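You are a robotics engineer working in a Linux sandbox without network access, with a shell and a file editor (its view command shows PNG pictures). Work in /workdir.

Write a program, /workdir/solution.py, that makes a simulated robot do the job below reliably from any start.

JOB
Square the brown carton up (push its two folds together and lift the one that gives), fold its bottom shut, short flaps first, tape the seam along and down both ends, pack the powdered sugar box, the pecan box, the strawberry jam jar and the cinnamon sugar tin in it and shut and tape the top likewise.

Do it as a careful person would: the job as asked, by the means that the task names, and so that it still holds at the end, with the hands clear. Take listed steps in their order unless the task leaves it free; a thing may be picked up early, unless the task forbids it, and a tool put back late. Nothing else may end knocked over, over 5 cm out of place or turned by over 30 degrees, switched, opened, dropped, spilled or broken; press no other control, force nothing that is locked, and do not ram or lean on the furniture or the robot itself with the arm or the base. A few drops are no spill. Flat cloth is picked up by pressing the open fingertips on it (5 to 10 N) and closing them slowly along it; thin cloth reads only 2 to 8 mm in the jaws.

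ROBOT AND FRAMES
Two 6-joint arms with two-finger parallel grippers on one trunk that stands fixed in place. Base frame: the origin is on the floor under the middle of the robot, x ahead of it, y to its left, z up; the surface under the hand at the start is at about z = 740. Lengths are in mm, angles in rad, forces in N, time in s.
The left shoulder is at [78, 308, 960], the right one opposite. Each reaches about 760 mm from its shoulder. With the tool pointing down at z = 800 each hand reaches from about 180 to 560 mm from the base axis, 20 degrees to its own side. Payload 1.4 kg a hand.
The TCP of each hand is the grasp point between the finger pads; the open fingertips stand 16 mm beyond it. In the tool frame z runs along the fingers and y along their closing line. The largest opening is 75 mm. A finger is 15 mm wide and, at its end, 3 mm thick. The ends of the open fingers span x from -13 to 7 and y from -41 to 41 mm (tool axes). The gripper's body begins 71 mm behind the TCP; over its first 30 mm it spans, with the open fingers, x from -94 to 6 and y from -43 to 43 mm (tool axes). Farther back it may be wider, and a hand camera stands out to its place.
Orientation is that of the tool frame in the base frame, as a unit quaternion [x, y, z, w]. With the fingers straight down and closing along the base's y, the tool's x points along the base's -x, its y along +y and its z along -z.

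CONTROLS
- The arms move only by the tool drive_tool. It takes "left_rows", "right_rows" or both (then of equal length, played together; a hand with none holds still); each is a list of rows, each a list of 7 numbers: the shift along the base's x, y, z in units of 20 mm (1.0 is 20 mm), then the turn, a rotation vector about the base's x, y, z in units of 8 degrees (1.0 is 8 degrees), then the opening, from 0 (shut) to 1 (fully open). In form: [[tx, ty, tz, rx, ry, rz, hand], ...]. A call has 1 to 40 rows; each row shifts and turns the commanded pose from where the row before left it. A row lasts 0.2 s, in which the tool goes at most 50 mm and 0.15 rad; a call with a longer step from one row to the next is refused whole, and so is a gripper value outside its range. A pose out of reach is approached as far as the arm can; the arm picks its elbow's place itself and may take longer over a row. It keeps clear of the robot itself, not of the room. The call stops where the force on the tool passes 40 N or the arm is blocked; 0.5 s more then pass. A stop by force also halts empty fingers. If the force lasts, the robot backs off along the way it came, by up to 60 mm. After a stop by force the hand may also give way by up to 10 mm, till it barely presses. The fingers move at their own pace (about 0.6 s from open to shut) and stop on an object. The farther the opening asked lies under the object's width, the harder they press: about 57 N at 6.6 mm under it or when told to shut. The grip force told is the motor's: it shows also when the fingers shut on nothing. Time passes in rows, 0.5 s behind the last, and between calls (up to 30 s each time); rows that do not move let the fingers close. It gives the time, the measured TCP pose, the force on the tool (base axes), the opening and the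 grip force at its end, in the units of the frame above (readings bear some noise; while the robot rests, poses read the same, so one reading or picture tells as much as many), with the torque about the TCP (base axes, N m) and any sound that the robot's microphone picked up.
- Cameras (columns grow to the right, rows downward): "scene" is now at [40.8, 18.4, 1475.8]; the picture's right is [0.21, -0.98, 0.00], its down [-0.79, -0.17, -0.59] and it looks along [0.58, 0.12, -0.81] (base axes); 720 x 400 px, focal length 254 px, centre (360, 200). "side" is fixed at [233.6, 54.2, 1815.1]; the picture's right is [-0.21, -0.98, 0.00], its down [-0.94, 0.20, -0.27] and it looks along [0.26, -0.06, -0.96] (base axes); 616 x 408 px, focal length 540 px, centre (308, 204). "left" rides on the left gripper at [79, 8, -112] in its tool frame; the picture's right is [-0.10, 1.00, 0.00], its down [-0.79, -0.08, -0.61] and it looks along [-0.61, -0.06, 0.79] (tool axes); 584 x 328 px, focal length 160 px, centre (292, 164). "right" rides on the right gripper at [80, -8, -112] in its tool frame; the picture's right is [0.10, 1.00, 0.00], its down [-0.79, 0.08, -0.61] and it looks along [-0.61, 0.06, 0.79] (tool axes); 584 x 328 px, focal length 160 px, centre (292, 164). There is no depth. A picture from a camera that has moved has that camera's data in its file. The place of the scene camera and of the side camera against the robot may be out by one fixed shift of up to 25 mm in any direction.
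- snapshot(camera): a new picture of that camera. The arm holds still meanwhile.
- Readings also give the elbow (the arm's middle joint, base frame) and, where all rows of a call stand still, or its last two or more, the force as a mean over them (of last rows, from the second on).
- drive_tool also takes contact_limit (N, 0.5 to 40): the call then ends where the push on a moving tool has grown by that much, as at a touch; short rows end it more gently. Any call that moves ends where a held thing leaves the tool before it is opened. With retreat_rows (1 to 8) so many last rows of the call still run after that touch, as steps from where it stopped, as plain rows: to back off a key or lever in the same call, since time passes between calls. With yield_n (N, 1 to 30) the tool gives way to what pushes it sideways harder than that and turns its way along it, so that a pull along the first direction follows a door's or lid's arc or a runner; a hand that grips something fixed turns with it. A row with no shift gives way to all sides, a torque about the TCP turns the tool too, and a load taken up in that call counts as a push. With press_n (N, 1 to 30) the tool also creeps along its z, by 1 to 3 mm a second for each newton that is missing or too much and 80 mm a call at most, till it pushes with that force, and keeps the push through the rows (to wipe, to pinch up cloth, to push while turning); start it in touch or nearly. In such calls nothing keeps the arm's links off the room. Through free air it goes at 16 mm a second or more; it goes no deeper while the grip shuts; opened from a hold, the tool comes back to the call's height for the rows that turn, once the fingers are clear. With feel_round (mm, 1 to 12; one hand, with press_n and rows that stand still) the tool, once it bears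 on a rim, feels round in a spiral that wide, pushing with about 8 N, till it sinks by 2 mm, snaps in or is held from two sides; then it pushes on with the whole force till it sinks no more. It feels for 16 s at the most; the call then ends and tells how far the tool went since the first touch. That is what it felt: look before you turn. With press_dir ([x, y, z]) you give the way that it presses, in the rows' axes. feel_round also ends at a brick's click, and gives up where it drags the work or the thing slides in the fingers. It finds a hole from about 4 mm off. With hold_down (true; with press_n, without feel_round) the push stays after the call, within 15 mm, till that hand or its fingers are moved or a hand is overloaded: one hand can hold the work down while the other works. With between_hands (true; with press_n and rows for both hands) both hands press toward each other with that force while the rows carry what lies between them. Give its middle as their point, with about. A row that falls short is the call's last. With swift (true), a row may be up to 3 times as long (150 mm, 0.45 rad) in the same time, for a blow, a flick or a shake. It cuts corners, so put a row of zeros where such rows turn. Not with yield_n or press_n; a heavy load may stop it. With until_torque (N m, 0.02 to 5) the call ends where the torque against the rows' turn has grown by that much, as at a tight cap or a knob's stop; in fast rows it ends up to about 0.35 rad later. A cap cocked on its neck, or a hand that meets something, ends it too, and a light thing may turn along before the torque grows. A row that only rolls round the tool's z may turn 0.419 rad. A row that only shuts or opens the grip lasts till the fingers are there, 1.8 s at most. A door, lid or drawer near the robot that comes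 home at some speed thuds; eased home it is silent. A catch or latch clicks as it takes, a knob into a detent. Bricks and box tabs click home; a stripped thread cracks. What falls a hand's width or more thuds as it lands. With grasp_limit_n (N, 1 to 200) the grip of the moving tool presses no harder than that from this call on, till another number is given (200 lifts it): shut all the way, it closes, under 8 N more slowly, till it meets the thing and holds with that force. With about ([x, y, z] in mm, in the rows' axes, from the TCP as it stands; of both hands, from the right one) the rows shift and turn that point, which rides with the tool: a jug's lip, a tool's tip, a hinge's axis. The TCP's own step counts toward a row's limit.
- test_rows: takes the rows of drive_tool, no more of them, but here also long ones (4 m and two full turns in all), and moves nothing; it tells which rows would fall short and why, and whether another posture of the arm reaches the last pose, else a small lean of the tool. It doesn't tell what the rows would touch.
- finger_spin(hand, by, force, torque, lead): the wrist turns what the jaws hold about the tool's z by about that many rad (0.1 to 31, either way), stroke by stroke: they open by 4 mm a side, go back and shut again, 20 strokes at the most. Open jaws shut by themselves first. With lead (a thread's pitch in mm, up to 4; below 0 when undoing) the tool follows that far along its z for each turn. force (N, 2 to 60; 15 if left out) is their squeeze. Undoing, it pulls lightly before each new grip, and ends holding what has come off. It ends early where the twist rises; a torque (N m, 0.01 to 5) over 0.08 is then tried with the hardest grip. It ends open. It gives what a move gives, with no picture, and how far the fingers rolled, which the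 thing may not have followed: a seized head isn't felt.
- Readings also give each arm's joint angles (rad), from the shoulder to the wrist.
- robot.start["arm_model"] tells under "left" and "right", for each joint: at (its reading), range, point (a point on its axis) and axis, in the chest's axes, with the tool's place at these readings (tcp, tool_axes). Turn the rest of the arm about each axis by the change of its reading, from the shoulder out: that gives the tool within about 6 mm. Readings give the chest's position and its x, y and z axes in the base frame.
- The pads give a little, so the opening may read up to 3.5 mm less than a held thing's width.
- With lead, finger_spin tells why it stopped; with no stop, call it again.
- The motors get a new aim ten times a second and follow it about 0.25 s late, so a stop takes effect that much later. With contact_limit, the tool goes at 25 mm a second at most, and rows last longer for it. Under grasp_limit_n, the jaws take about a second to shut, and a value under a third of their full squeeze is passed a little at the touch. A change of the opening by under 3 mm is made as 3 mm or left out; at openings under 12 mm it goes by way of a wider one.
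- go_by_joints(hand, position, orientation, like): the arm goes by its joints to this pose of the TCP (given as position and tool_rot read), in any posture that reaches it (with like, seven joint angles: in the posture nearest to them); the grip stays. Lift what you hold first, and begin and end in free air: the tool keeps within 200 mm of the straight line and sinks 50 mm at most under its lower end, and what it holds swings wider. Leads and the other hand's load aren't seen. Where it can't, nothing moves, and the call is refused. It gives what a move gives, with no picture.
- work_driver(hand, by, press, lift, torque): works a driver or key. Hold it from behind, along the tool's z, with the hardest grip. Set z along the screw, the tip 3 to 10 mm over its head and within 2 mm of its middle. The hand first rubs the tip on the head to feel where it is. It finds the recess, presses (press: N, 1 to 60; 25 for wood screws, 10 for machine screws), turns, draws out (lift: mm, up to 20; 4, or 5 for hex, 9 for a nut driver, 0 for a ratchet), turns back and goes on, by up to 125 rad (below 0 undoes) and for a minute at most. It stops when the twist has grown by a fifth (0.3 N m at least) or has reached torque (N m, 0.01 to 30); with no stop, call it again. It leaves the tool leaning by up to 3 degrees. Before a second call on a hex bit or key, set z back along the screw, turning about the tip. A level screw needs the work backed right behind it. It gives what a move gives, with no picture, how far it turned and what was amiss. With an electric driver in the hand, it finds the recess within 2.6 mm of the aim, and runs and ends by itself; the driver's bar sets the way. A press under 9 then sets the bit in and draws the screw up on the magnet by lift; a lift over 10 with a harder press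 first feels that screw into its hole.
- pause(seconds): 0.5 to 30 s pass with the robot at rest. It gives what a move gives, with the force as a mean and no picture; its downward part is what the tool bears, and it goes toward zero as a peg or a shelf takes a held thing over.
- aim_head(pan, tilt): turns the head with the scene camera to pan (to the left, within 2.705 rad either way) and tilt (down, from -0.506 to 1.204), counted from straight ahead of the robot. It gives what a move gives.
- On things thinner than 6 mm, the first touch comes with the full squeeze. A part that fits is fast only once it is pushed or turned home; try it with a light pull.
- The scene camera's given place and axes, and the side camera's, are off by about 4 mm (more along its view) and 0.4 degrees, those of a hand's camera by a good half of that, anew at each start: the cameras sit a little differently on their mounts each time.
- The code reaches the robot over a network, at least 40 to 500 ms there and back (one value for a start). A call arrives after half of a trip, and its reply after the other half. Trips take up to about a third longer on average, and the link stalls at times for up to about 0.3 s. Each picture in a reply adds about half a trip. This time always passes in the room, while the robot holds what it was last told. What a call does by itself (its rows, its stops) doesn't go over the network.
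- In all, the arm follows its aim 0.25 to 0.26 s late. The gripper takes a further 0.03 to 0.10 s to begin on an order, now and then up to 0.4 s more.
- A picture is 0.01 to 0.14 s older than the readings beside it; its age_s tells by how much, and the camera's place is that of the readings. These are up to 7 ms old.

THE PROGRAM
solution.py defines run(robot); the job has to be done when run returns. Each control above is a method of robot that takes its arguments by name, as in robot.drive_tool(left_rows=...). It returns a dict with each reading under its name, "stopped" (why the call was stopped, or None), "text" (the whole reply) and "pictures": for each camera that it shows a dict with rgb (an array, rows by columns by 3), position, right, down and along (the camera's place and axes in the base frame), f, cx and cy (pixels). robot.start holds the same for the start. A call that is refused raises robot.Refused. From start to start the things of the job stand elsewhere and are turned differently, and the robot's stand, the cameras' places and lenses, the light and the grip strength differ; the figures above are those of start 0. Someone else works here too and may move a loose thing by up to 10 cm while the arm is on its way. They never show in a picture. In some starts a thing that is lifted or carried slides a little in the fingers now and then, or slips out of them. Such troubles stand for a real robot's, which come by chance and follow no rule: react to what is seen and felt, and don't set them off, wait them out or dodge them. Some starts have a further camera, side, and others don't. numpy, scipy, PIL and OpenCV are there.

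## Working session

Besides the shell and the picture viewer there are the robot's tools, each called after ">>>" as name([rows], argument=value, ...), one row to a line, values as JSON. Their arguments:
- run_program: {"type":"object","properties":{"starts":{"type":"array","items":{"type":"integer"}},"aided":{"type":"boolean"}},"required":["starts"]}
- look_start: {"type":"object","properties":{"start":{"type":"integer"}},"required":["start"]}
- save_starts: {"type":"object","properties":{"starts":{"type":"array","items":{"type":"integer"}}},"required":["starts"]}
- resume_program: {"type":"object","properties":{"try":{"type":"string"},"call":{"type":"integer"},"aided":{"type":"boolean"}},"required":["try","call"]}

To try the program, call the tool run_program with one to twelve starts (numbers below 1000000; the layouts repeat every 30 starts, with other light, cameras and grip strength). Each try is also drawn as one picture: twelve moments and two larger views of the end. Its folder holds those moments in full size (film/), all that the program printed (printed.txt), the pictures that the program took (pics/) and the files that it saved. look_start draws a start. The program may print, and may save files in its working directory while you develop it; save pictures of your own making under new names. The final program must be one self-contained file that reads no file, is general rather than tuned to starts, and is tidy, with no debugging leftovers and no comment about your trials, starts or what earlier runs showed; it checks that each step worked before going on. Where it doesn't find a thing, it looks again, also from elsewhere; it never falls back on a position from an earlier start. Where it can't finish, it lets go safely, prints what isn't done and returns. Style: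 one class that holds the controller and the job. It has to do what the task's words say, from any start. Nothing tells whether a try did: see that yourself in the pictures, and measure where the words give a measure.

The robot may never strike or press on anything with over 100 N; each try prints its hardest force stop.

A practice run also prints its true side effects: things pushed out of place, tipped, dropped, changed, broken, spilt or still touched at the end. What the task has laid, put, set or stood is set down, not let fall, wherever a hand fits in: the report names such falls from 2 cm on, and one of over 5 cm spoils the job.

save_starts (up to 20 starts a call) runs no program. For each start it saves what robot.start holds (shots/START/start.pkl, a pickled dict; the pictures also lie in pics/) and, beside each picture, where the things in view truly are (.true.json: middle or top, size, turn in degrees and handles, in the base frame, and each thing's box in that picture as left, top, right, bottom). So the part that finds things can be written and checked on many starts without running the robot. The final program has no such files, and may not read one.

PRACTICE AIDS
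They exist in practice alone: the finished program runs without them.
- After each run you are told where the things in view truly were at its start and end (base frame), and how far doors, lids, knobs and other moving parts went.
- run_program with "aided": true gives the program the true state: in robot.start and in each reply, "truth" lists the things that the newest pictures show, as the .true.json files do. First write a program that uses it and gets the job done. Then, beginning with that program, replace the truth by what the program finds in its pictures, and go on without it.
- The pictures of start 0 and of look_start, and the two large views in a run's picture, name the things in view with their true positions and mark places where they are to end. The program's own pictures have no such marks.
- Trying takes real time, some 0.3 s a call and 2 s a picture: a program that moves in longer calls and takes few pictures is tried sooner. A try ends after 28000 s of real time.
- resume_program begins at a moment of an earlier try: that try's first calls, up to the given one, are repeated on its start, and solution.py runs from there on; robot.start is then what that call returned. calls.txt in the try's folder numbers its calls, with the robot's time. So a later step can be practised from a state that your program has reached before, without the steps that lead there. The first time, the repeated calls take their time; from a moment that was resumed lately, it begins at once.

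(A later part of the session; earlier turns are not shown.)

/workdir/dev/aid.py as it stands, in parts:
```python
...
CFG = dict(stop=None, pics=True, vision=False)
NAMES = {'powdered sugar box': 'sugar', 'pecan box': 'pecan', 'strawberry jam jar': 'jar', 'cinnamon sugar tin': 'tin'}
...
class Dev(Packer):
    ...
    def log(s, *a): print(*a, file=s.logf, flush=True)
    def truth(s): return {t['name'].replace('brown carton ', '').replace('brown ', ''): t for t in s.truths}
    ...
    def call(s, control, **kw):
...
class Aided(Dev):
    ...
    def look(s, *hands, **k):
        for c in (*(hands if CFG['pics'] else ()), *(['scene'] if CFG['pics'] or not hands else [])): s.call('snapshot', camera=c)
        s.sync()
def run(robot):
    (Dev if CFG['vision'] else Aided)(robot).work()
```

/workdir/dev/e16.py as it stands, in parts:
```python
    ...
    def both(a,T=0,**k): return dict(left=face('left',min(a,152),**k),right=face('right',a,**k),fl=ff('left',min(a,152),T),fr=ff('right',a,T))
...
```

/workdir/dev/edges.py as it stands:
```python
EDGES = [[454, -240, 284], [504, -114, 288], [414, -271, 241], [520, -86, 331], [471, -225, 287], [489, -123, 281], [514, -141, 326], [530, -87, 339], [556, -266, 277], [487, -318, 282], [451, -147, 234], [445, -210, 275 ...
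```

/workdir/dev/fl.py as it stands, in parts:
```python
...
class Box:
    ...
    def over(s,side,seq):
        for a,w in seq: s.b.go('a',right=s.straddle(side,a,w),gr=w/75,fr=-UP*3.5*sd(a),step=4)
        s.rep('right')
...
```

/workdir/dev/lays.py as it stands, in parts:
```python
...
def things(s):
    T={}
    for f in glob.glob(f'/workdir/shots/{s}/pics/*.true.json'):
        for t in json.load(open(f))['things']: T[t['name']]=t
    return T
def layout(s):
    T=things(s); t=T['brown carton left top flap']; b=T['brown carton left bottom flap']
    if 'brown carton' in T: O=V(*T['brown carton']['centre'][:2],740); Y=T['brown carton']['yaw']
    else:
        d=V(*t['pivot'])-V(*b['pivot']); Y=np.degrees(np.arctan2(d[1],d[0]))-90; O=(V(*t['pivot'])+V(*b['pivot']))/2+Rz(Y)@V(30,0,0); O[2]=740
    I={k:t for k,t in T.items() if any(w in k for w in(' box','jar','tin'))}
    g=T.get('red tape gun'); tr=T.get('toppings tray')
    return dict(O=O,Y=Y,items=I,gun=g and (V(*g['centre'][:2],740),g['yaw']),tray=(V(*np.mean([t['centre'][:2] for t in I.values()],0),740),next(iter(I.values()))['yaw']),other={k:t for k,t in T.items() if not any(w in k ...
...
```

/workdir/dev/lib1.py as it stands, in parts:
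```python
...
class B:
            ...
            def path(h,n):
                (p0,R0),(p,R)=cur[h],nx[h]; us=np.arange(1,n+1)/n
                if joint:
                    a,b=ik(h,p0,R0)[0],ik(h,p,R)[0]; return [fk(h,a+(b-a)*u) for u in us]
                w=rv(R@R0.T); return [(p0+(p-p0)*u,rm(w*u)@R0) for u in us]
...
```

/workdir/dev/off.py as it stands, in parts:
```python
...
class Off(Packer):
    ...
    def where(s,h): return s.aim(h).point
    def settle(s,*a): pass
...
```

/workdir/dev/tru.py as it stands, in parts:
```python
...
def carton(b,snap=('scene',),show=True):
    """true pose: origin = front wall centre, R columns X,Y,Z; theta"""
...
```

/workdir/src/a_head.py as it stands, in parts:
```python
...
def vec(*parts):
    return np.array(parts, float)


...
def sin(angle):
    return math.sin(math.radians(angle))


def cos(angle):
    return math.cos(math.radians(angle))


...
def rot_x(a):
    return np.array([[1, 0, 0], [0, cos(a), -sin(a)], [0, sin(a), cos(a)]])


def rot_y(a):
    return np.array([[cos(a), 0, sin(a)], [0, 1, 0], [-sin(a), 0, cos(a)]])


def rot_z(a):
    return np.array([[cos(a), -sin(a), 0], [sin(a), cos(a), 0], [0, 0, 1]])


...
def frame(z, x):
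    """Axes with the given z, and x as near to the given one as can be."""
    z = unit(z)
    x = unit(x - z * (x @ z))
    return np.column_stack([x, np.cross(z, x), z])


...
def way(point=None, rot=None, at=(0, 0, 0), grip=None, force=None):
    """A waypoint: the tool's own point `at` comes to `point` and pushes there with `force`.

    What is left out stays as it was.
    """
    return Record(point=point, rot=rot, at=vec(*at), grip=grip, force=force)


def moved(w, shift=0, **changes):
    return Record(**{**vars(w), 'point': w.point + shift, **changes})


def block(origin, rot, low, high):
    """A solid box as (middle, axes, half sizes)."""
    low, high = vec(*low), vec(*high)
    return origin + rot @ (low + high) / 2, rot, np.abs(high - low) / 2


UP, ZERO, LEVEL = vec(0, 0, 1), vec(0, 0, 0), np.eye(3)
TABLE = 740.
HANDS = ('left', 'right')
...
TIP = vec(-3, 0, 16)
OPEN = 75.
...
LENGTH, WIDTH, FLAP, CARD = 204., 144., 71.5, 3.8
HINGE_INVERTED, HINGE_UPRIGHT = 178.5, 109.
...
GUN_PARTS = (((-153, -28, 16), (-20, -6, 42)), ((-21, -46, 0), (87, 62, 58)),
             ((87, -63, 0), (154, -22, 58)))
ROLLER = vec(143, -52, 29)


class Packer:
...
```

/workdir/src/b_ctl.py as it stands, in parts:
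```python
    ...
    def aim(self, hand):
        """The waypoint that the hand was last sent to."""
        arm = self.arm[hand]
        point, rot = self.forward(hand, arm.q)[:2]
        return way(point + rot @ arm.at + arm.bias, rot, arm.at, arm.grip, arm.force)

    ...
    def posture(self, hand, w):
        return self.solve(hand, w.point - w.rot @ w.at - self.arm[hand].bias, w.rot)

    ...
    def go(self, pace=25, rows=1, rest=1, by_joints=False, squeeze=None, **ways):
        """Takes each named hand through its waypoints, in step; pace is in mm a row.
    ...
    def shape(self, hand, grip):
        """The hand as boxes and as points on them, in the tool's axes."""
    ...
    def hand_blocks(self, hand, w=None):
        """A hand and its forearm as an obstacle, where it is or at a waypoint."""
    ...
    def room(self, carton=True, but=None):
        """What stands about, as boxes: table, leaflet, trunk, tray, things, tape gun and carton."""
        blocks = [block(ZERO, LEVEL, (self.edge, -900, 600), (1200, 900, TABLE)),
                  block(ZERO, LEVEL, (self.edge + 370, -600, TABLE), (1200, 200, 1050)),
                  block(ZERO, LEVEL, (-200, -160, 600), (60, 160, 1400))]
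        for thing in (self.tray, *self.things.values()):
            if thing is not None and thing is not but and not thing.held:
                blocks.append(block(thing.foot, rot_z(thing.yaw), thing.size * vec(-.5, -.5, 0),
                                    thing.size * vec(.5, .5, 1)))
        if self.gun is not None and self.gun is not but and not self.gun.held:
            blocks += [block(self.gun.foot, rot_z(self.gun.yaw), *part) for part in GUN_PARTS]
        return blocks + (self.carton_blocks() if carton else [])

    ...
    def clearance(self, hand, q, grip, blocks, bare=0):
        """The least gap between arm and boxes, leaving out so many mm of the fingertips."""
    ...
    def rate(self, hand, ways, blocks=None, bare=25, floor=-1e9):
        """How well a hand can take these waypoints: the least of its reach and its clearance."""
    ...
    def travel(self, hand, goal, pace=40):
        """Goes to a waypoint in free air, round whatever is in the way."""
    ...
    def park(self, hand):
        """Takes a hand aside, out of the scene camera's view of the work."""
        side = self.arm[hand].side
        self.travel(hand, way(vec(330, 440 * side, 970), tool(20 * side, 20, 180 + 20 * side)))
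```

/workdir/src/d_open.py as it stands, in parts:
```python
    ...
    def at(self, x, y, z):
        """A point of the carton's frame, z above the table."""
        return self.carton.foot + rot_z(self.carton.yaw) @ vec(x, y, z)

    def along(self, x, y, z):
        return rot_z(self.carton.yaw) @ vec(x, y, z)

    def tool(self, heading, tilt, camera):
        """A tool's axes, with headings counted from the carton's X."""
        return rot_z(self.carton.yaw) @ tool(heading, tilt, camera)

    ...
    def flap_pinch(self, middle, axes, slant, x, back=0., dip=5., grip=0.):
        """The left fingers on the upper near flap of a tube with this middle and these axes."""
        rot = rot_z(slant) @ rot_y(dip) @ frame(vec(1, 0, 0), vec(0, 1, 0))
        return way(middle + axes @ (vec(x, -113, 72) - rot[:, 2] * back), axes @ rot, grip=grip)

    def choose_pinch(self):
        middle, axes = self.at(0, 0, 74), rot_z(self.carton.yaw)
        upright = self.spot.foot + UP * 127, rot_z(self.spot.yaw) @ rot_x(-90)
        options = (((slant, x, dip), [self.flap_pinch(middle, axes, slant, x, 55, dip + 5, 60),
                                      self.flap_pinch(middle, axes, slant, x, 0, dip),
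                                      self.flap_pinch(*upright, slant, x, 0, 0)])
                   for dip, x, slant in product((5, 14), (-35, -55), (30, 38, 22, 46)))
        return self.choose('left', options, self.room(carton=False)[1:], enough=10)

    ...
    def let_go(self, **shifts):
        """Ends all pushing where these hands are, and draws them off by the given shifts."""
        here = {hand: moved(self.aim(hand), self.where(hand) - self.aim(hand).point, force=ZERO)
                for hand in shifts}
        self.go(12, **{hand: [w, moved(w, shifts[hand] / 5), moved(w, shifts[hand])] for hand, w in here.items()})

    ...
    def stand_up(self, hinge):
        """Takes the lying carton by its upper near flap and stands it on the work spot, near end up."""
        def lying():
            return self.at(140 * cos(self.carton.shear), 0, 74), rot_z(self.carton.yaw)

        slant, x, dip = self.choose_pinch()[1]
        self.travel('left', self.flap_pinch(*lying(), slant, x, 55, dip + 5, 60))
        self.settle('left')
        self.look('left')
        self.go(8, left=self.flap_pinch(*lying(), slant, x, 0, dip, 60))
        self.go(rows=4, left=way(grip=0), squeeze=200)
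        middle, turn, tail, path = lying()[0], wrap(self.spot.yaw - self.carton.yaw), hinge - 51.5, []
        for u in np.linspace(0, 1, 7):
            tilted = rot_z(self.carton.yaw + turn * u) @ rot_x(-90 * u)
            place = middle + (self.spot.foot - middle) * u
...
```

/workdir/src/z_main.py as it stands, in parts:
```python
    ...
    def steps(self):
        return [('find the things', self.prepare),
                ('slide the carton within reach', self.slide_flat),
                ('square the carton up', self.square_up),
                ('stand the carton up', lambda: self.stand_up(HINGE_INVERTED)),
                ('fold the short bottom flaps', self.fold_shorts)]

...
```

```bash
cd /workdir; cat dev/off.py dev/lays.py dev/s1.py; python3 - <<'E'
import json,glob,numpy as np
for s in range(30):
    f=sorted(glob.glob(f'shots/{s}/pics/*scene*.true.json'))[0]
    T={t['name']:t for t in (lambda j: j if isinstance(j,list) else j.get('things',j))(json.load(open(f)))}
    it=[T[k]['centre'][:2] for k in ('powdered sugar box','pecan box','strawberry jam jar','cinnamon sugar tin') if k in T]
    g=T.get('red tape gun'); c=T.get('brown carton')
    print(s,'tray',np.round(np.mean(it,0)),len(it),'yaw',round(T['pecan box']['yaw']),'carton',np.round(c['centre'][:2]) if c else None, round(c['yaw']) if c else '', 'gun',(np.round(g['centre'][:2]),round(g['yaw'])) if g else None)
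E
```

```text
"""offline: a Packer on an ideal robot in one of the saved layouts"""
import sys,glob,json,pickle,time
sys.path.insert(0,'/workdir/dev')
import lays
exec(''.join(open(f).read() for f in sorted(glob.glob('/workdir/src/*.py'))))
exec(open('/workdir/dev/edges.py').read())
np.set_printoptions(precision=0,suppress=True,linewidth=200)
NAMES={'powdered sugar box':'sugar','pecan box':'pecan','strawberry jam jar':'jar','cinnamon sugar tin':'tin'}
class Fake:
    Refused=KeyError
    def __init__(s,st): s.start=pickle.load(open(f'/workdir/shots/{st}/start.pkl','rb'))
class Off(Packer):
    def __init__(s,st,verbose=False):
        super().__init__(Fake(st)); L=lays.layout(st); s.verbose=verbose
        s.carton=Record(foot=L['O'],yaw=L['Y'],shear=2,hinge=0,flaps={}); s.edge=EDGES[st][2]
        s.things={NAMES[k]:Record(foot=vec(*t['centre'][:2],744),yaw=t['yaw'],size=vec(*t['size']),held=False) for k,t in L['items'].items()}
        s.tray=Record(foot=L['tray'][0],yaw=L['tray'][1],size=vec(204,204,13),held=False)
        G=json.load(open('/workdir/dev/guns.json')) if glob.glob('/workdir/dev/guns.json') else {}
        g=L['gun'] or (str(st) in G and (vec(*G[str(st)][:2],740),G[str(st)][2])) or (vec(s.edge+230,-660,740),10); s.gun=Record(foot=g[0],yaw=g[1],held=False); s.choose_spot()
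        for h in HANDS: sd=s.arm[h].side; s.arm[h].q=s.posture(h,way(vec(330,440*sd,970),tool(20*sd,20,180+20*sd)))[0]
    def where(s,h): return s.aim(h).point
    def settle(s,*a): pass
    def look(s,*a,**k): pass
    def take_over(s,h):
        if not hasattr(s.arm[h],'q'): super().take_over(h)
    def play(s,plan,rest,squeeze):
        f=sys._getframe(1)
        while f.f_code.co_name in ('play','go','step'): f=f.f_back
        trav=f.f_code.co_name=='travel'
        if trav: f=f.f_back
        n=len(next(iter(plan.values()))); mg={h:99 for h in plan}; cl={h:(99,'') for h in plan}; hh=99
        for i in sorted({*range(0,n,2),n-1}):
            for h,st in plan.items(): a=s.arm[h]; a.q,a.grip,a.force,a.at=st[i]
            for h in plan:
                a=s.arm[h]; mg[h]=min(mg[h],s.rate(h,[s.aim(h)])); o=HANDS[h=='left']
                cl[h]=min(cl[h],(s.clearance(h,a.q,a.grip,s.room(False)[1:]),'room'),(s.clearance(h,a.q,a.grip,s.room(False)[:1],25)+5,'table'),(s.clearance(h,a.q,a.grip,s.carton_blocks() if trav else s.plates(),0 if trav else 30),'carton'),(s.clearance(h,a.q,a.grip,s.hand_blocks(o)),'hand'))
        bad=any(mg[h]<4 or cl[h][0]<6 for h in plan)
        if s.verbose or bad: print(f"   {f.f_code.co_name}:{f.f_lineno-f.f_code.co_firstlineno}{'T' if trav else ''} n{n}",*[f'{h[0]} ik {mg[h]:.0f} {cl[h][1]} {cl[h][0]:.0f};' for h in plan])
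        return True
    def plates(s):
        c=s.carton
        if not c.hinge: return [block(ZERO,LEVEL,(0,0,0),(1,1,1))]
        A=rot_z(c.yaw); top=c.hinge+6+FLAP*max(0,cos(max(c.flaps['near'],c.flaps['far'])))
        return [block(c.foot,A,(-102,g*70,0),(102,g*74,top)) for g in (1,-1)]+[block(c.foot,A,(g*100,-70,0),(g*104,70,c.hinge+2)) for g in (1,-1)]
import sys,glob,json; sys.path.insert(0,'/workdir/dev')
from lib1 import *
def things(s):
    T={}
    for f in glob.glob(f'/workdir/shots/{s}/pics/*.true.json'):
        for t in json.load(open(f))['things']: T[t['name']]=t
    return T
def layout(s):
    T=things(s); t=T['brown carton left top flap']; b=T['brown carton left bottom flap']
    if 'brown carton' in T: O=V(*T['brown carton']['centre'][:2],740); Y=T['brown carton']['yaw']
    else:
        d=V(*t['pivot'])-V(*b['pivot']); Y=np.degrees(np.arctan2(d[1],d[0]))-90; O=(V(*t['pivot'])+V(*b['pivot']))/2+Rz(Y)@V(30,0,0); O[2]=740
    I={k:t for k,t in T.items() if any(w in k for w in(' box','jar','tin'))}
    g=T.get('red tape gun'); tr=T.get('toppings tray')
    return dict(O=O,Y=Y,items=I,gun=g and (V(*g['centre'][:2],740),g['yaw']),tray=(V(*np.mean([t['centre'][:2] for t in I.values()],0),740),next(iter(I.values()))['yaw']),other={k:t for k,t in T.items() if not any(w in k for w in('carton',' box','jar','tin','tray','gun'))})
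if __name__=='__main__':
    for s in range(30):
        L=layout(s); C=Rz(L['Y']); O=L['O']; loc=lambda p:((p-O)@C)[:2].round()
        tc=L['tray'][0]; cor=np.array([loc(tc+Rz(L['tray'][1])@V(a*100,b*100,0)) for a in np.linspace(-1,1,11) for b in np.linspace(-1,1,11)]); m=abs(cor[:,1])<130
        it=max([loc(V(*t['centre']))[0]+35 for t in L['items'].values() if abs(loc(V(*t['centre']))[1])<165],default=-999)
        gg=None
        if L['gun']: G=np.array([loc(L['gun'][0]+Rz(L['gun'][1])@V(*p,0)) for p in [(-153,-6),(-80,-6),(33,62),(70,50),(-5,50),(143,-30)]]); gg=G[:,0].min()
        lf=O+C@V(-100,0,0); rf=O+C@V(240,0,0)
        print(s,O[:2],round(L['Y']),'dL',round(np.hypot(*(lf[:2]-[60,300]))),'dR',round(np.hypot(*(rf[:2]-[60,-300]))),'trayX',cor[m,0].max() if m.any() else None,'itemX',it,'gunX',gg,[(k,t['centre'][:2]) for k,t in L['other'].items()])
exec(open('/workdir/dev/off.py').read())
for st in map(int,sys.argv[1:]) if sys.argv[1:] else range(30):
    P=Off(st); t=time.time(); r0=P.rate_place(-99); path=P.better_place(); d,tn=path[-1] if path else (ZERO,0); cl=P.slide_path(d,tn)[0]; lp=P.choose_press('left',-55,path or [])[0]; P.carton.foot=P.carton.foot+d; P.carton.yaw+=tn
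    B=[f() for f in (P.choose_backstop,P.choose_pusher,P.choose_pinch)]
    print(st,f'{r0:.0f}',d[:2],round(tn),path and path[0][0][:2],f'{P.rate_place(-99):.0f} path {cl:.0f} lp {lp:.0f}',[round(b[0]) for b in B],f'{time.time()-t:.1f}s',flush=True)
0 tray [556. 105.] 4 yaw -152 carton [ 454. -240.] -102 gun (array([ 509., -581.]), 13)
1 tray [586. 245.] 4 yaw 153 carton None  gun None
2 tray [472.  55.] 4 yaw 45 carton [ 414. -271.] -99 gun None
3 tray [509. 228.] 4 yaw -99 carton [520. -86.] -83 gun None
4 tray [482.  50.] 4 yaw -3 carton [ 471. -225.] -74 gun None
5 tray [490. 172.] 4 yaw 120 carton [ 489. -123.] -111 gun None
6 tray [582. 126.] 4 yaw -18 carton [ 514. -141.] -69 gun None
7 tray [472. 179.] 4 yaw 151 carton [530. -87.] -92 gun None
8 tray [516.  62.] 4 yaw -108 carton [ 556. -266.] -108 gun None
9 tray [460.  15.] 4 yaw -67 carton [ 487. -318.] -119 gun None
10 tray [387. 181.] 4 yaw -118 carton [ 451. -147.] -108 gun None
11 tray [561. 132.] 4 yaw 97 carton [ 445. -210.] -90 gun (array([ 495., -545.]), 5)
12 tray [506.  12.] 4 yaw 90 carton [ 496. -242.] -88 gun (array([ 469., -568.]), -9)
13 tray [372. 218.] 4 yaw -179 carton [ 404. -111.] -104 gun None
14 tray [352. 203.] 4 yaw -95 carton [ 405. -114.] -118 gun None
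15 tray [552.  71.] 4 yaw 85 carton [ 491. -155.] -90 gun None
16 tray [461. 263.] 4 yaw -34 carton [ 428. -101.] -83 gun None
17 tray [621.  96.] 4 yaw -116 carton [ 508. -287.] -74 gun None
18 tray [444.  42.] 4 yaw 169 carton [ 442. -270.] -98 gun None
19 tray [456. 186.] 4 yaw -145 carton None  gun None
20 tray [399.  14.] 4 yaw 176 carton [ 483. -237.] -68 gun None
21 tray [372. 172.] 4 yaw -124 carton [ 431. -176.] -63 gun None
22 tray [563.  82.] 4 yaw -167 carton [ 470. -240.] -97 gun None
23 tray [434. -11.] 4 yaw 90 carton None  gun None
24 tray [420.  11.] 4 yaw -30 carton [ 451. -249.] -92 gun None
25 tray [423.  76.] 4 yaw 11 carton [ 411. -289.] -85 gun (array([ 420., -601.]), 19)
26 tray [522.  96.] 4 yaw 117 carton [ 520. -248.] -122 gun (array([ 529., -567.]), 6)
27 tray [501. 121.] 4 yaw -114 carton [ 523. -211.] -115 gun None
28 tray [435.  29.] 4 yaw 100 carton [ 405. -300.] -83 gun (array([ 470., -617.]), 7)
29 tray [498. 261.] 4 yaw -47 carton [ 499. -149.] -74 gun None
```

```bash
cd /workdir; cat > dev/s3.py <<'E'
exec(open('/workdir/dev/off.py').read())
sz=set()
for st in range(30):
    P=Off(st); o=[]
    for n,t in P.things.items():
        sz.add((n,tuple(np.round(t.size))))
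        res=[]
        for h in HANDS:
            best={}
            for off in (0,15,25):
                heads=np.arange(0,360,15) if n in('jar','tin') else [t.yaw+90+s+g*off for s in(0,180) for g in(1,-1)]
                best[off]=max(min(P.posture(h,way(t.foot+UP*(26+u),rot_z(hd)@rot_y(-tl)@tool(0,0,180)))[1] for u in (0,30)) for hd in heads for tl in range(-40,46,5))
                if n in('jar','tin'): break
            res.append(best)
        b={k:max(r[k] for r in res) for k in res[0]}
        if b[0]<4: o.append((n,round(np.hypot(*(t.foot[:2]-[60,300]))),{k:round(v) for k,v in b.items()}))
    print(st,o)
print(sz)
E
python3 dev/s3.py; python3 - <<'E'
import sys; sys.path.insert(0,'/workdir/dev')
import lays
print(lays.things(0)['pecan box'],lays.things(0)['strawberry jam jar'],lays.things(0)['cinnamon sugar tin'])
E
```

```text
0 []
1 [('sugar', 592, {0: -7, 15: 13, 25: 19})]
2 []
3 []
4 []
5 []
6 [('pecan', 601, {0: -15, 15: -5, 25: 6})]
7 []
8 []
9 []
10 []
11 []
12 []
13 []
14 []
15 []
16 []
17 []
18 []
19 []
20 []
21 []
22 []
23 []
24 []
25 []
26 []
27 []
28 []
29 []
{('jar', (np.float64(50.0), np.float64(50.0), np.float64(44.0))), ('tin', (np.float64(55.0), np.float64(55.0), np.float64(40.0))), ('pecan', (np.float64(48.0), np.float64(76.0), np.float64(32.0))), ('sugar', (np.float64(50.0), np.float64(80.0), np.float64(36.0)))}
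{'name': 'pecan box', 'centre': [491.0, 125.0, 760.0], 'size': [48.0, 76.0, 32.0], 'yaw': -152.0, 'tilt': 0, 'foot_top_z': [744.0, 776.0], 'box': [181, 170, 218, 199]} {'name': 'strawberry jam jar', 'centre': [622.0, 85.0, 766.0], 'size': [50.0, 50.0, 44.0], 'yaw': -152.0, 'tilt': 0, 'foot_top_z': [744.0, 788.0]} {'name': 'cinnamon sugar tin', 'centre': [538.0, 39.0, 764.0], 'size': [55.0, 55.0, 40.0], 'yaw': -152.0, 'tilt': 0, 'foot_top_z': [744.0, 784.0], 'box': [166, 188, 193, 210]}
```

```bash
cd /workdir; cat > dev/s4.py <<'E'
exec(open('/workdir/dev/off.py').read())
from scipy.optimize import differential_evolution as de
P=Off(0); P.carton=Record(foot=P.spot.foot,yaw=P.spot.yaw,shear=90,hinge=109,flaps={})
plates=[block(ZERO,LEVEL,(-104,g*70,0),(104,g*74,184)) for g in (1,-1)]+[block(ZERO,LEVEL,(g*100,-70,0),(g*104,70,181)) for g in (1,-1)]
def dense(hand,grip):
    parts,pts=P.shape(hand,grip); out=[pts]
    for lo,hi in parts[:4]:
        t=[np.linspace(a,b,math.ceil((b-a)/8)+1) for a,b in zip(lo,hi)]; g=np.array(list(product(*t))); out.append(g[((g==lo)|(g==hi)).sum(1)>=2])
    return np.vstack(out)
def clear(x,y,tilt,lean,head,grip,z):
    R=rot_x(lean)@rot_z(head)@rot_y(-tilt)@tool(0,0,180); pts=dense('right',grip)@R.T+vec(x,y,z); pts=pts[pts[:,2]<186]
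    return min(100-np.abs(pts[:,0]).max(),70-np.abs(pts[:,1]).max())
D={}
dense0=dense
def dense(h,g):
    if g not in D: D[g]=dense0(h,g)
    return D[g]
for nm,grip,z,rnd in (('box',58,38,0),('round',60,44,1)):
  for y in (28,32):
    for x in (-55,-45,-35,-25,0,25,35,45,55):
        b=max((clear(x,y,t,l,h,grip,z),t,l,h) for t in range(-35,36,3) for l in (0,4,8,12) for h in ((0,-10,10,-20,20) if rnd else (0,)))
        print(nm,x,y,np.round(b,0))
E
python3 dev/s4.py
```

```text
box -55 28 [ -6. -23.  12.   0.]
box -45 28 [ -3. -20.  12.   0.]
box -35 28 [  1. -17.  12.   0.]
box -25 28 [  3. -14.  12.   0.]
box 0 28 [ 3. -2. 12.  0.]
box 25 28 [-1. 13. 12.  0.]
box 35 28 [-1. 19. 12.  0.]
box 45 28 [-0. 25. 12.  0.]
box 55 28 [ 1. 31. 12.  0.]
box -55 32 [ -6. -23.  12.   0.]
box -45 32 [ -4. -20.  12.   0.]
box -35 32 [ -3. -17.  12.   0.]
box -25 32 [ -1. -14.  12.   0.]
box 0 32 [ 2. -2. 12.  0.]
box 25 32 [-1. 13. 12.  0.]
box 35 32 [-1. 19. 12.  0.]
box 45 32 [-0. 25. 12.  0.]
box 55 32 [ 1. 31. 12.  0.]
round -55 28 [ -4. -26.   8.   0.]
round -45 28 [ -3. -20.  12.   0.]
round -35 28 [  1. -17.  12.   0.]
round -25 28 [  3. -14.  12.   0.]
round 0 28 [ 3. -2. 12.  0.]
round 25 28 [-1. 13. 12.  0.]
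round 35 28 [-1. 19. 12.  0.]
round 45 28 [-0. 25. 12.  0.]
round 55 28 [ 1. 31. 12.  0.]
round -55 32 [ -5. -26.  12. -10.]
round -45 32 [ -4. -20.  12.   0.]
round -35 32 [ -3. -17.  12.   0.]
round -25 32 [  1. -14.  12. -10.]
round 0 32 [ 2. -2. 12.  0.]
round 25 32 [-1. 13. 12.  0.]
round 35 32 [-1. 19. 12.  0.]
round 45 32 [-0. 25. 12.  0.]
round 55 32 [ 1. 31. 12.  0.]
```

```bash
cd /workdir; python3 - <<'E'
import re
s=open('src/d_open.py').read()
s=s.replace("self.flap_pinch(middle, axes, slant, x, 55, dip + 5, 60),","self.flap_pinch(middle, axes, slant, x, 85, dip + 3, 60),")
s=s.replace("self.travel('left', self.flap_pinch(*lying(), slant, x, 55, dip + 5, 60))","self.travel('left', self.flap_pinch(*lying(), slant, x, 85, dip + 3, 60))")
open('src/d_open.py','w').write(s)
E
cat >> src/e_flaps.py <<'E'

    def on_long_flap(self, side, angle, back=0., lift=0., grip=0., press=0.):
        """The left fingers round the left end of a long flap that is folded by this angle."""
        fold = rot_x(side * angle)
        point = vec(-88 - back, side * WIDTH / 2, self.carton.hinge + 4 + lift) + fold @ vec(0, 0, 50)
        return way(self.at(*point), rot_z(self.carton.yaw) @ fold @ tool(0, 82, 180), grip=grip, force=-press * UP)

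    def presser(self, y, up, press=0., grip=0.):
        """The right hand's farther fingertip on the right end of the long flaps."""
        rot = self.tool(60, 8, -25)
        side = np.sign(rot[:, 1] @ self.along(0, 1, 0))
        return way(self.at(74, y, self.carton.hinge + 6 + up), rot, (-3, side * grip / 2, 16), grip, -press * UP)

    def keeper(self, up, press=0., back=0.):
        """The left fingertips on both long flaps, astride the seam."""
        return way(self.at(-58 - back, 0, self.carton.hinge + 6 + up), self.tool(0, 45, 180), (7, 0, 16), 30,
                   -press * UP)

    def roll_long(self, side, press):
        """Pinches a long flap and rolls it over as far as the lower finger lets it."""
        name = 'far' if side > 0 else 'near'
        start = self.carton.flaps[name]
        self.travel('left', self.on_long_flap(side, start, 60, grip=40))
        self.settle('left')
        self.look('left')
        self.go(10, left=self.on_long_flap(side, start, grip=40))
        self.go(rows=4, left=way(grip=0), squeeze=200)
        self.go(10, left=[self.on_long_flap(side, a, press=press) for a in np.linspace(start, 74, 7)])
        self.carton.flaps[name] = 74

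    def leave_long(self, side):
        self.go(rows=4, left=self.on_long_flap(side, 72, 0, 3, 16))
        self.go(10, left=self.on_long_flap(side, 72, 55, 3, 16))

    def fold_longs(self):
        """Folds both long flaps, the right hand holding each in turn, and leaves the left one on both."""
        self.travel('right', self.presser(20, 115))
        self.roll_long(1, 4.5)
        self.look()
        self.go(10, right=[self.presser(20, 45), self.presser(20, 14), self.presser(20, 14, 5)])
        self.leave_long(1)
        self.go(5, right=self.presser(20, 0, 11))
        self.carton.flaps['far'] = 88
        self.roll_long(-1, 1.5)
        self.go(6, right=[self.presser(23, 34, 5), *(self.presser(23, 34, 5, grip) for grip in (14, 28, 42))], rows=2)
        self.go(6, right=self.presser(21, 14, 10, 42))
        self.leave_long(-1)
        self.go(5, right=self.presser(21, 0, 16, 42))
        self.carton.flaps.update(near=88, far=88)
        self.go(12, left=[self.on_long_flap(-1, 72, 75, 40, 16), self.keeper(45, back=30), self.keeper(22)])
        self.look('left')
        self.go(5, left=self.keeper(0))
        self.go(rows=5, left=self.keeper(0, 9), right=self.presser(21, 0, 0, 42))
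        self.go(12, right=self.presser(21, 60, 0, 42))
        self.look()
E
cat > src/f_tape.py <<'E'

    # ------------------------------------------------------------------ taping

    def on_gun(self, up, grip):
        """The right hand round the tape gun's handle, turned no farther than its wrist allows."""
        point = self.gun.foot + rot_z(self.gun.yaw) @ GUN_GRIP
        for skew in range(50):
            w = way(point, rot_z(self.gun.yaw + skew) @ GUN_TOOL, grip=grip, force=ZERO)
            if abs(self.posture('right', w)[0][5]) <= 113:
                break
        return moved(w, vec(-.08, .08, 1) * up, skew=skew)

    def fetch_gun(self):
        arm = self.arm['right']
        self.travel('right', self.on_gun(70, OPEN))
        self.settle('right')
        self.look_at(self.gun, 'right')
        self.go(12, right=self.on_gun(0, OPEN))
        self.go(rows=5, right=way(grip=0), squeeze=200)
        self.gun.held, self.gun.grasp = True, self.on_gun(0, 0)
        corners = np.array([corner for part in GUN_PARTS for corner in product(*zip(*part))])
        arm.cargo, arm.weight = (corners - GUN_GRIP) @ GUN_TOOL, (4.5, (vec(20, -5, 25) - GUN_GRIP) @ GUN_TOOL)
        self.gun.roller = (ROLLER - GUN_GRIP) @ GUN_TOOL
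        self.go(12, right=moved(self.gun.grasp, vec(-10, 10, 130)))

    def return_gun(self):
        arm, grasp = self.arm['right'], self.gun.grasp
        self.travel('right', moved(grasp, vec(-10, 10, 130)), 30)
        self.go(12, right=[moved(grasp, UP * 40), moved(grasp, UP * 6)])
        self.settle('right')
        self.go(3, right=moved(grasp, -2 * UP))
        arm.cargo, arm.weight = np.zeros((0, 3)), None
        self.go(rows=3, right=grasp)
        self.go(rows=4, right=way(grip=OPEN))
        self.go(15, right=moved(grasp, vec(-10, 10, 110), grip=OPEN))
        yaw = self.gun.yaw + grasp.skew
        self.gun.held, self.gun.yaw, self.gun.foot = False, yaw, grasp.point - rot_z(yaw) @ GUN_GRIP

    def on_seam(self, x, z, lean, push=0., press=0.):
        """The gun's roller in the seam's plane, z above the shut flaps, the handle leaning to the right."""
        gun = frame(self.along(0, -1, 0), self.along(-sin(lean), 0, -cos(lean)))
        return way(self.at(x, 0, self.carton.hinge + 6 + z), gun @ GUN_TOOL, self.gun.roller, 0,
                   self.along(push, 0, -press))

    def brace(self, up, press=0.):
        """The left fingertips on the far flap, out of the roller's way."""
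        return way(self.at(-70, 58, self.carton.hinge + 6 + up), self.tool(-40, 55, 200), TIP, 0, -press * UP)

    def lay_tape(self):
        """Rolls tape up the right end, along the seam and down the left end."""
        def roll(pace, *stops):
            self.go(pace, right=[self.on_seam(x + off, *rest) for x, *rest in stops])

        off = 0
        self.travel('right', self.on_seam(150, -46, 28), 30)
        self.settle('right')
        self.look('right')
        roll(6, (113, -46, 28))
        self.go(rows=5, rest=2, right=self.on_seam(113, -46, 28, -4.5))
        off = (self.where('right') - self.aim('right').point) @ self.along(1, 0, 0)
        roll(4, (115, -28, 28, -4.5), (115, -10, 28, -4.5))
        roll(3, (113, 6, 26, -1), (100, 15, 24), (88, 11, 22))
        roll(3, (88, 11, 22, 0, 6), (97, 11, 22, 0, 6))
        roll(6, (55, 11, 14, 0, 6), (15, 11, 12, 0, 6))
        self.let_go(left=self.along(-15, 0, 25))
        self.go(10, left=[self.brace(28), self.brace(0), self.brace(0, 9)])
        roll(6, (-40, 11, -15, 0, 6), (-96, 11, -45, 0, 6))
        roll(3, (-104, 11, -50, 0, 1.5), (-120, 6, -56), (-116, -9, -56))
        roll(4, (-115, -9, -56, 3.8), (-115, -27, -56, 3.8), (-115, -46, -56, 3.8))
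        roll(6, (-120, -46, -45), (-150, -35, -35), (-150, 50, -30))
        self.let_go(left=self.along(-30, 10, 40))

    def tape(self):
        self.fetch_gun()
        self.lay_tape()
        self.park('left')
        self.return_gun()
        self.look()
E
cat > src/g_flip.py <<'E'

    # ------------------------------------------------------------------ turning the carton over

    def on_ends(self, y, z, out=0., roll=0., squeeze=0.):
        """A fingertip of each hand on the carton's end walls; roll, 0 to 1, turns both with the carton."""
        dip = 52 - 14 * roll
        rot = frame(self.along(-sin(27), cos(27) * sin(dip), -cos(27) * cos(dip)), self.along(0, -cos(dip), -sin(dip)))
        finger = -np.sign(rot[:, 1] @ self.along(1, 0, 0)) * (OPEN / 2 + 3)
        return dict(
            left=way(self.at(-104 - out, y, z), self.tool(0, 60 + 8 * roll, 85 + 90 * roll), TIP, 0,
                     self.along(squeeze, 0, 0)),
            right=way(self.at(104 + out, y, z), rot, (-3, finger, 16), OPEN, self.along(-squeeze, 0, 0)))

    def between(self, pace, *stages):
        self.go(pace, **{hand: [stage[hand] for stage in stages] for hand in HANDS})

    def take_ends(self, y, z, squeeze):
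        for hand, w in self.on_ends(y, 200, 45).items():
            self.travel(hand, w)
        self.between(15, self.on_ends(y, z, 25))
        self.settle(*HANDS)
        self.look(*HANDS)
        self.between(5, self.on_ends(y, z))
        self.go(rows=6, **self.on_ends(y, z, squeeze=squeeze))

    def turn_over(self):
        """Lifts the carton between two fingertips, below its middle, so that it swings over."""
        self.take_ends(-25, 86, 5)
        for part in (((-30, 120, 0), (-40, 145, 0), (-50, 158, 0)), ((-55, 160, .3), (-55, 160, .6), (-55, 160, 1)),
                     ((-45, 140, 1), (-10, 126, 1)), ((25, 98, 1),)):
            self.between(6, *(self.on_ends(y, z, 0, roll, 5) for y, z, roll in part))
        self.go(rows=4, **self.on_ends(25, 98, 0, 1))
        self.between(8, self.on_ends(25, 102, 25, 1), self.on_ends(25, 200, 45, 1))
        self.carton.hinge, self.carton.flaps = HINGE_UPRIGHT, dict(left=0, right=0, near=0, far=0)
        for hand in HANDS:
            self.park(hand)
        self.look()
E
python3 - <<'E'
s=open('/workdir/src/a_head.py').read()
s=s.replace("ROLLER = vec(143, -52, 29)\n","ROLLER = vec(143, -52, 29)\nGUN_GRIP, GUN_TOOL = vec(-50, -17, 29), rot_y(-22) @ frame(-UP, vec(1, 0, 0))\n")
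open('/workdir/src/a_head.py','w').write(s)
s=open('/workdir/src/z_main.py').read()
s=s.replace("self.fold_shorts)]","""self.fold_shorts),
                ('fold the long bottom flaps', self.fold_longs),
                ('tape the bottom', self.tape),
                ('turn the carton over', self.turn_over),
                ('fold the short top flaps', self.fold_shorts),
                ('fold the long top flaps', self.fold_longs),
                ('tape the top', self.tape)]""")
open('/workdir/src/z_main.py','w').write(s)
s=open('/workdir/dev/off.py').read()
s=s.replace("    def look(s,*a,**k): pass\n","    def look(s,*a,**k): pass\n    def look_at(s,*a,**k): pass\n")
s=s.replace("(vec(s.edge+230,-660,740),10)","(vec(s.edge+215,L['O'][1]-340,740),8)")
open('/workdir/dev/off.py','w').write(s)
s=open('/workdir/dev/aid.py').read()
s=s.replace("def run(robot):","""    def look_at(s, thing, hand):
        if CFG['pics']: s.call('snapshot', camera=hand)
        T = s.truth()
        if thing is s.gun:
            g = T.get('red tape gun')
            if g: thing.foot = vec(*g['centre'][:2], TABLE); thing.yaw = g['yaw']; s.log('   gun', thing.foot, thing.yaw, 'skew', s.on_gun(0, 0).skew)
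        for k, v in NAMES.items():
            if s.things[v] is thing and k in T: thing.foot = vec(*T[k]['centre'][:2], T[k]['foot_top_z'][0]); thing.yaw = T[k]['yaw']
def run(robot):""")
open('/workdir/dev/aid.py','w').write(s)
E
cat > dev/s5.py <<'E'
exec(open('/workdir/dev/off.py').read())
st=int(sys.argv[1]); P=Off(st,verbose='v' in sys.argv[2])
if len(sys.argv)>3: x,y,a=map(float,sys.argv[3].split(',')); P.spot=Record(foot=vec(x,y,TABLE),yaw=a)
P.carton=Record(foot=P.spot.foot,yaw=P.spot.yaw,shear=90,hinge=HINGE_INVERTED,flaps=dict(left=0,right=0,near=0,far=0))
for name,step in P.steps()[4:]:
    print(name); step()
E
python3 dev/s5.py 0 q
```

```text
fold the short bottom flaps
   fold_short:10 n17 r ik 32 carton 5;
   fold_short:10 n17 r ik 42 carton 5;
fold the long bottom flaps
   fold_longs:2T n13 r ik -18 carton 33;
   roll_long:9 n26 l ik 31 carton -0;
   fold_longs:5 n13 r ik -7 carton 41;
   leave_long:1 n4 l ik 32 carton 1;
   roll_long:9 n25 l ik 31 carton 6;
   leave_long:1 n4 l ik 32 carton 1;
   fold_longs:18 n7 l ik 33 hand 11; r ik 39 hand -6;
   fold_longs:19 n5 r ik 18 hand -7;
tape the bottom
   fetch_gun:6 n5 r ik 9 room -7;
   fetch_gun:11 n11 r ik 9 room -16;
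   lay_tape:6T n31 r ik 5 room -17;
   lay_tape:17 n20 l ik 18 carton 6;
   roll:1 n28 r ik 42 room -11;
   roll:1 n12 r ik 33 room -9;
   roll:1 n27 r ik 34 room -7;
   let_go:4 n9 l ik 23 hand -9;
   park:3T n16 l ik 29 hand 5;
   return_gun:2T n51 r ik 9 room -11;
   return_gun:3 n11 r ik 9 room -17;
   return_gun:5 n3 r ik 9 room -17;
turn the carton over
   take_ends:2T n30 r ik -0 carton 46;
   between:1 n17 l ik 45 carton 23; r ik -26 room 11;
   park:3T n12 r ik -14 carton 30;
fold the short top flaps
   fold_short:10 n17 r ik 46 carton 5;
   fold_short:10 n17 r ik 63 carton 5;
fold the long top flaps
   roll_long:9 n26 l ik 14 carton -0;
   leave_long:1 n4 l ik 14 carton 1;
   leave_long:2 n6 l ik 0 carton 10;
   roll_long:4T n11 l ik 4 room 16;
   roll_long:9 n25 l ik 14 carton 6;
   leave_long:1 n4 l ik 14 carton 1;
   leave_long:2 n6 l ik 1 carton 10;
   fold_longs:15 n28 l ik 2 hand 8;
   fold_longs:18 n7 l ik 41 hand 11; r ik 41 hand -6;
   fold_longs:19 n5 r ik 41 hand -7;
tape the top
   fetch_gun:6 n5 r ik 9 room -6;
   fetch_gun:11 n11 r ik 9 room -16;
   lay_tape:6T n31 r ik 16 room -15;
   lay_tape:17 n20 l ik 28 carton 6;
   roll:1 n28 r ik 27 room -9;
   roll:1 n12 r ik 21 room -9;
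   roll:1 n27 r ik 20 room -5;
   let_go:4 n9 l ik 30 hand -22;
   park:3T n17 l ik 37 hand -5;
   return_gun:2T n44 r ik 9 room -12;
   return_gun:3 n11 r ik 9 room -17;
   return_gun:5 n3 r ik 9 room -17;
```

```bash
cd /workdir; python3 - <<'E'
s=open('dev/off.py').read()
s=s.replace("(s.clearance(h,a.q,a.grip,s.room(False)[1:]),'room')","min((s.clearance(h,a.q,a.grip,[b]),f'room{j}') for j,b in enumerate(s.room(False,s.gun if 'gun' in f.f_code.co_name else None)) if j)")
open('dev/off.py','w').write(s)
E
python3 dev/s5.py 0 q | grep room
```

```text
   fetch_gun:11 n11 r ik 9 room1 -16;
   lay_tape:6T n31 r ik 5 room1 -17;
   roll:1 n28 r ik 42 room2 -11;
   roll:1 n12 r ik 33 room2 -9;
   roll:1 n27 r ik 34 room2 -7;
   return_gun:2T n51 r ik 9 room1 -11;
   return_gun:3 n11 r ik 9 room1 -17;
   return_gun:5 n3 r ik 9 room1 -17;
   between:1 n17 l ik 45 carton 23; r ik -26 room1 11;
   roll_long:4T n11 l ik 4 room2 16;
   fetch_gun:11 n11 r ik 9 room1 -16;
   lay_tape:6T n31 r ik 16 room1 -15;
   roll:1 n28 r ik 27 room2 -9;
   roll:1 n12 r ik 21 room2 -9;
   roll:1 n27 r ik 20 room2 -5;
   return_gun:2T n44 r ik 9 room1 -12;
   return_gun:3 n11 r ik 9 room1 -17;
   return_gun:5 n3 r ik 9 room1 -17;
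```

```bash
cd /workdir; python3 - <<'E'
import sys; sys.path.insert(0,'/workdir/dev')
import lays
exec(open('/workdir/dev/edges.py').read())
for s in range(30):
    L=lays.layout(s); print(s,EDGES[s],[(k[:8],t['centre'],t['size'],t['yaw']) for k,t in L['other'].items()])
E
ls runs/067*/ runs/067*/film | head -40
```

```text
runs/067_start0/:
calls.txt
film
film.png
pics
printed.txt
solution.py
states.pkl

runs/067_start0/film:
00_521s.png
01_521s.png
02_531s.png
03_533s.png
04_536s.png
05_539s.png
06_541s.png
07_546s.png
08_548s.png
09_550s.png
10_557s.png
11_557s.pngTraceback (most recent call last):
  File "<stdin>", line 5, in <module>
KeyError: 'size'
```

View /workdir/start0/pics/000_side.png

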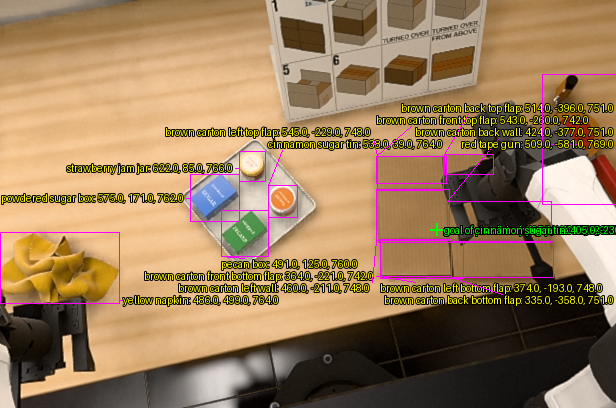

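```bash
cd /workdir; sed -i 's/(self.edge + 370, -600, TABLE)/(self.edge + 370, -470, TABLE)/' src/b_ctl.py; cat > dev/s6.py <<'E'
exec(open('/workdir/dev/off.py').read())
P=Off(0); res=[]
def pres(h,t,c,x,y,up,press,grip):
    rot=P.tool(h,t,c); side=np.sign(rot[:,1]@P.along(0,1,0))
    return way(P.at(x,y,P.carton.hinge+6+up),rot,(-3,side*grip/2,16),grip,-press*UP)
def keep(t,x,up): return way(P.at(x,0,P.carton.hinge+6+up),P.tool(0,t,180),(7,0,16),30,-9*UP)
for h,t,c,x in product((60,100,140,180),(8,16),(-25,-10,180,165,-165),(74,80)):
    ik=cl=ck=99
    for hinge in (HINGE_INVERTED,HINGE_UPRIGHT):
        P.carton=Record(foot=P.spot.foot,yaw=P.spot.yaw,shear=90,hinge=hinge,flaps={})
        W=[pres(h,t,c,x,20,45,0,0),pres(h,t,c,x,20,0,11,0),pres(h,t,c,x,21,0,16,42),pres(h,t,c,x,21,50,0,42)]
        ik=min(ik,P.rate('right',W))
        for L in (P.on_long_flap(1,74),P.on_long_flap(-1,0),P.on_long_flap(-1,74)): cl=min(cl,P.rate('right',W[1:3],P.hand_blocks('left',L),0)) 
        ck=min(ck,min(P.clearance('right',P.posture('right',W[2])[0],42,P.hand_blocks('left',keep(45,-58,u))) for u in (0,30)))
    res.append((min(ik,cl,ck),h,t,c,x,ik,cl,ck))
for r in sorted(res)[::-1][:14]: print(np.round(r))
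for t in (40,45,50,55,60):
  for hinge in (HINGE_INVERTED,HINGE_UPRIGHT):
    P.carton.hinge=hinge; print(t,round(P.rate('left',[keep(t,-58,0)])),end='; ')
E
python3 dev/s6.py
```

```text
[  18.  100.   16. -165.   80.   18.   35.   18.]
[  15.  100.   16. -165.   74.   20.   36.   15.]
[  9. 100.  16. -10.  80.  10.  10.   9.]
[  5. 140.  16. -10.  74.   5.   6.  10.]
[  5. 100.  16. -10.  74.  11.  11.   5.]
[  5. 100.   8. -10.  80.  12.  12.   5.]
[  4. 100.  16. 180.  80.  21.  37.   4.]
[  4. 100.   8. 180.  80.   4.  22.   4.]
[  4. 140.  16. -10.  80.   4.   5.  16.]
[   3.   60.   16. -165.   80.   30.   41.    3.]
[   2.   60.   16. -165.   74.   31.   42.    2.]
[  2. 140.   8. -10.  80.   2.  10.   5.]
[  2. 140.  16. -25.  74.   2.  19.   3.]
[   2.  100.    8. -165.   74.    2.   20.    2.]
40 24; 40 34; 45 33; 45 41; 50 41; 50 47; 55 47; 55 53; 60 53; 60 57; 
```

```bash
cd /workdir; python3 - <<'E'
s=open('src/e_flaps.py').read()
s=s.replace('''    def presser(self, y, up, press=0., grip=0.):''','''    def presser(self, y, up, press=0., grip=0., x=77.):''')
s=s.replace("rot = self.tool(60, 8, -25)","rot = self.tool(100, 16, 195)").replace("self.at(74, y, self.carton","self.at(x, y, self.carton")
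s=s.replace("self.at(-58 - back, 0, self.carton.hinge + 6 + up), self.tool(0, 45, 180)","self.at(-60 - back, 0, self.carton.hinge + 6 + up), self.tool(0, 49, 180)")
s=s.replace("        self.travel('right', self.presser(20, 115))\n        self.roll_long(1, 4.5)\n        self.look()\n","        self.roll_long(1, 4.5)\n        self.look()\n        self.travel('right', self.presser(10, 55, x=150))\n")
s=s.replace("self.go(12, right=self.presser(21, 60, 0, 42))","self.go(12, right=[self.presser(21, 30, 0, 42), self.presser(0, 50, 0, 42, 140)])")
open('src/e_flaps.py','w').write(s)
s=open('src/g_flip.py').read()
s=s.replace("self.on_ends(y, 200, 45)","self.on_ends(y, z + 50, 60)").replace("self.on_ends(25, 200, 45, 1))","self.on_ends(0, 130, 60, .6))")
open('src/g_flip.py','w').write(s)
s=open('src/f_tape.py').read()
s=s.replace("""        roll(6, (-120, -46, -45), (-150, -35, -35), (-150, 50, -30))
        self.let_go(left=self.along(-30, 10, 40))
""","""        roll(6, (-120, -46, -45), (-145, -38, -38))
        self.let_go(left=self.along(-20, 50, 40))
        self.park('left')
        roll(10, (-145, 55, -30))
""").replace("        self.lay_tape()\n        self.park('left')\n","        self.lay_tape()\n")
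open('src/f_tape.py','w').write(s)
E
python3 dev/s5.py 0 q
```

```text
fold the short bottom flaps
   fold_short:10 n17 r ik 32 carton 5;
   fold_short:10 n17 r ik 42 carton 5;
fold the long bottom flaps
   roll_long:9 n26 l ik 31 carton -0;
   fold_longs:4T n13 r ik -23 carton 33;
   fold_longs:5 n14 r ik -3 carton 47;
   leave_long:1 n4 l ik 32 carton 1;
   roll_long:9 n25 l ik 31 carton 6;
   leave_long:1 n4 l ik 32 carton 1;
tape the bottom
   lay_tape:6T n44 r ik 2 room1 10;
   lay_tape:17 n20 l ik 18 carton 6;
   roll:1 n28 r ik 42 room2 -11;
   roll:1 n12 r ik 33 room2 -9;
   roll:1 n10 r ik 34 room2 -7;
   let_go:4 n11 l ik 11 hand -36;
   return_gun:2T n52 r ik 9 room2 0;
turn the carton over
   between:1 n15 l ik 35 carton 23; r ik -8 room1 14;
   park:3T n13 r ik -2 room1 27;
fold the short top flaps
   fold_short:10 n17 r ik 46 carton 5;
   fold_short:10 n17 r ik 63 carton 5;
fold the long top flaps
   roll_long:9 n26 l ik 14 carton -0;
   leave_long:1 n4 l ik 14 carton 1;
   leave_long:2 n6 l ik 0 carton 10;
   roll_long:4T n11 l ik 4 room2 16;
   roll_long:9 n25 l ik 14 carton 6;
   leave_long:1 n4 l ik 14 carton 1;
   leave_long:2 n6 l ik 1 carton 10;
   fold_longs:15 n28 l ik 2 carton 50;
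tape the top
   lay_tape:6T n34 r ik 9 carton 3;
   lay_tape:17 n20 l ik 28 carton 6;
   roll:1 n28 r ik 27 room2 -9;
   roll:1 n12 r ik 21 room2 -9;
   roll:1 n10 r ik 20 room2 -5;
   let_go:4 n11 l ik 23 hand -27;
```

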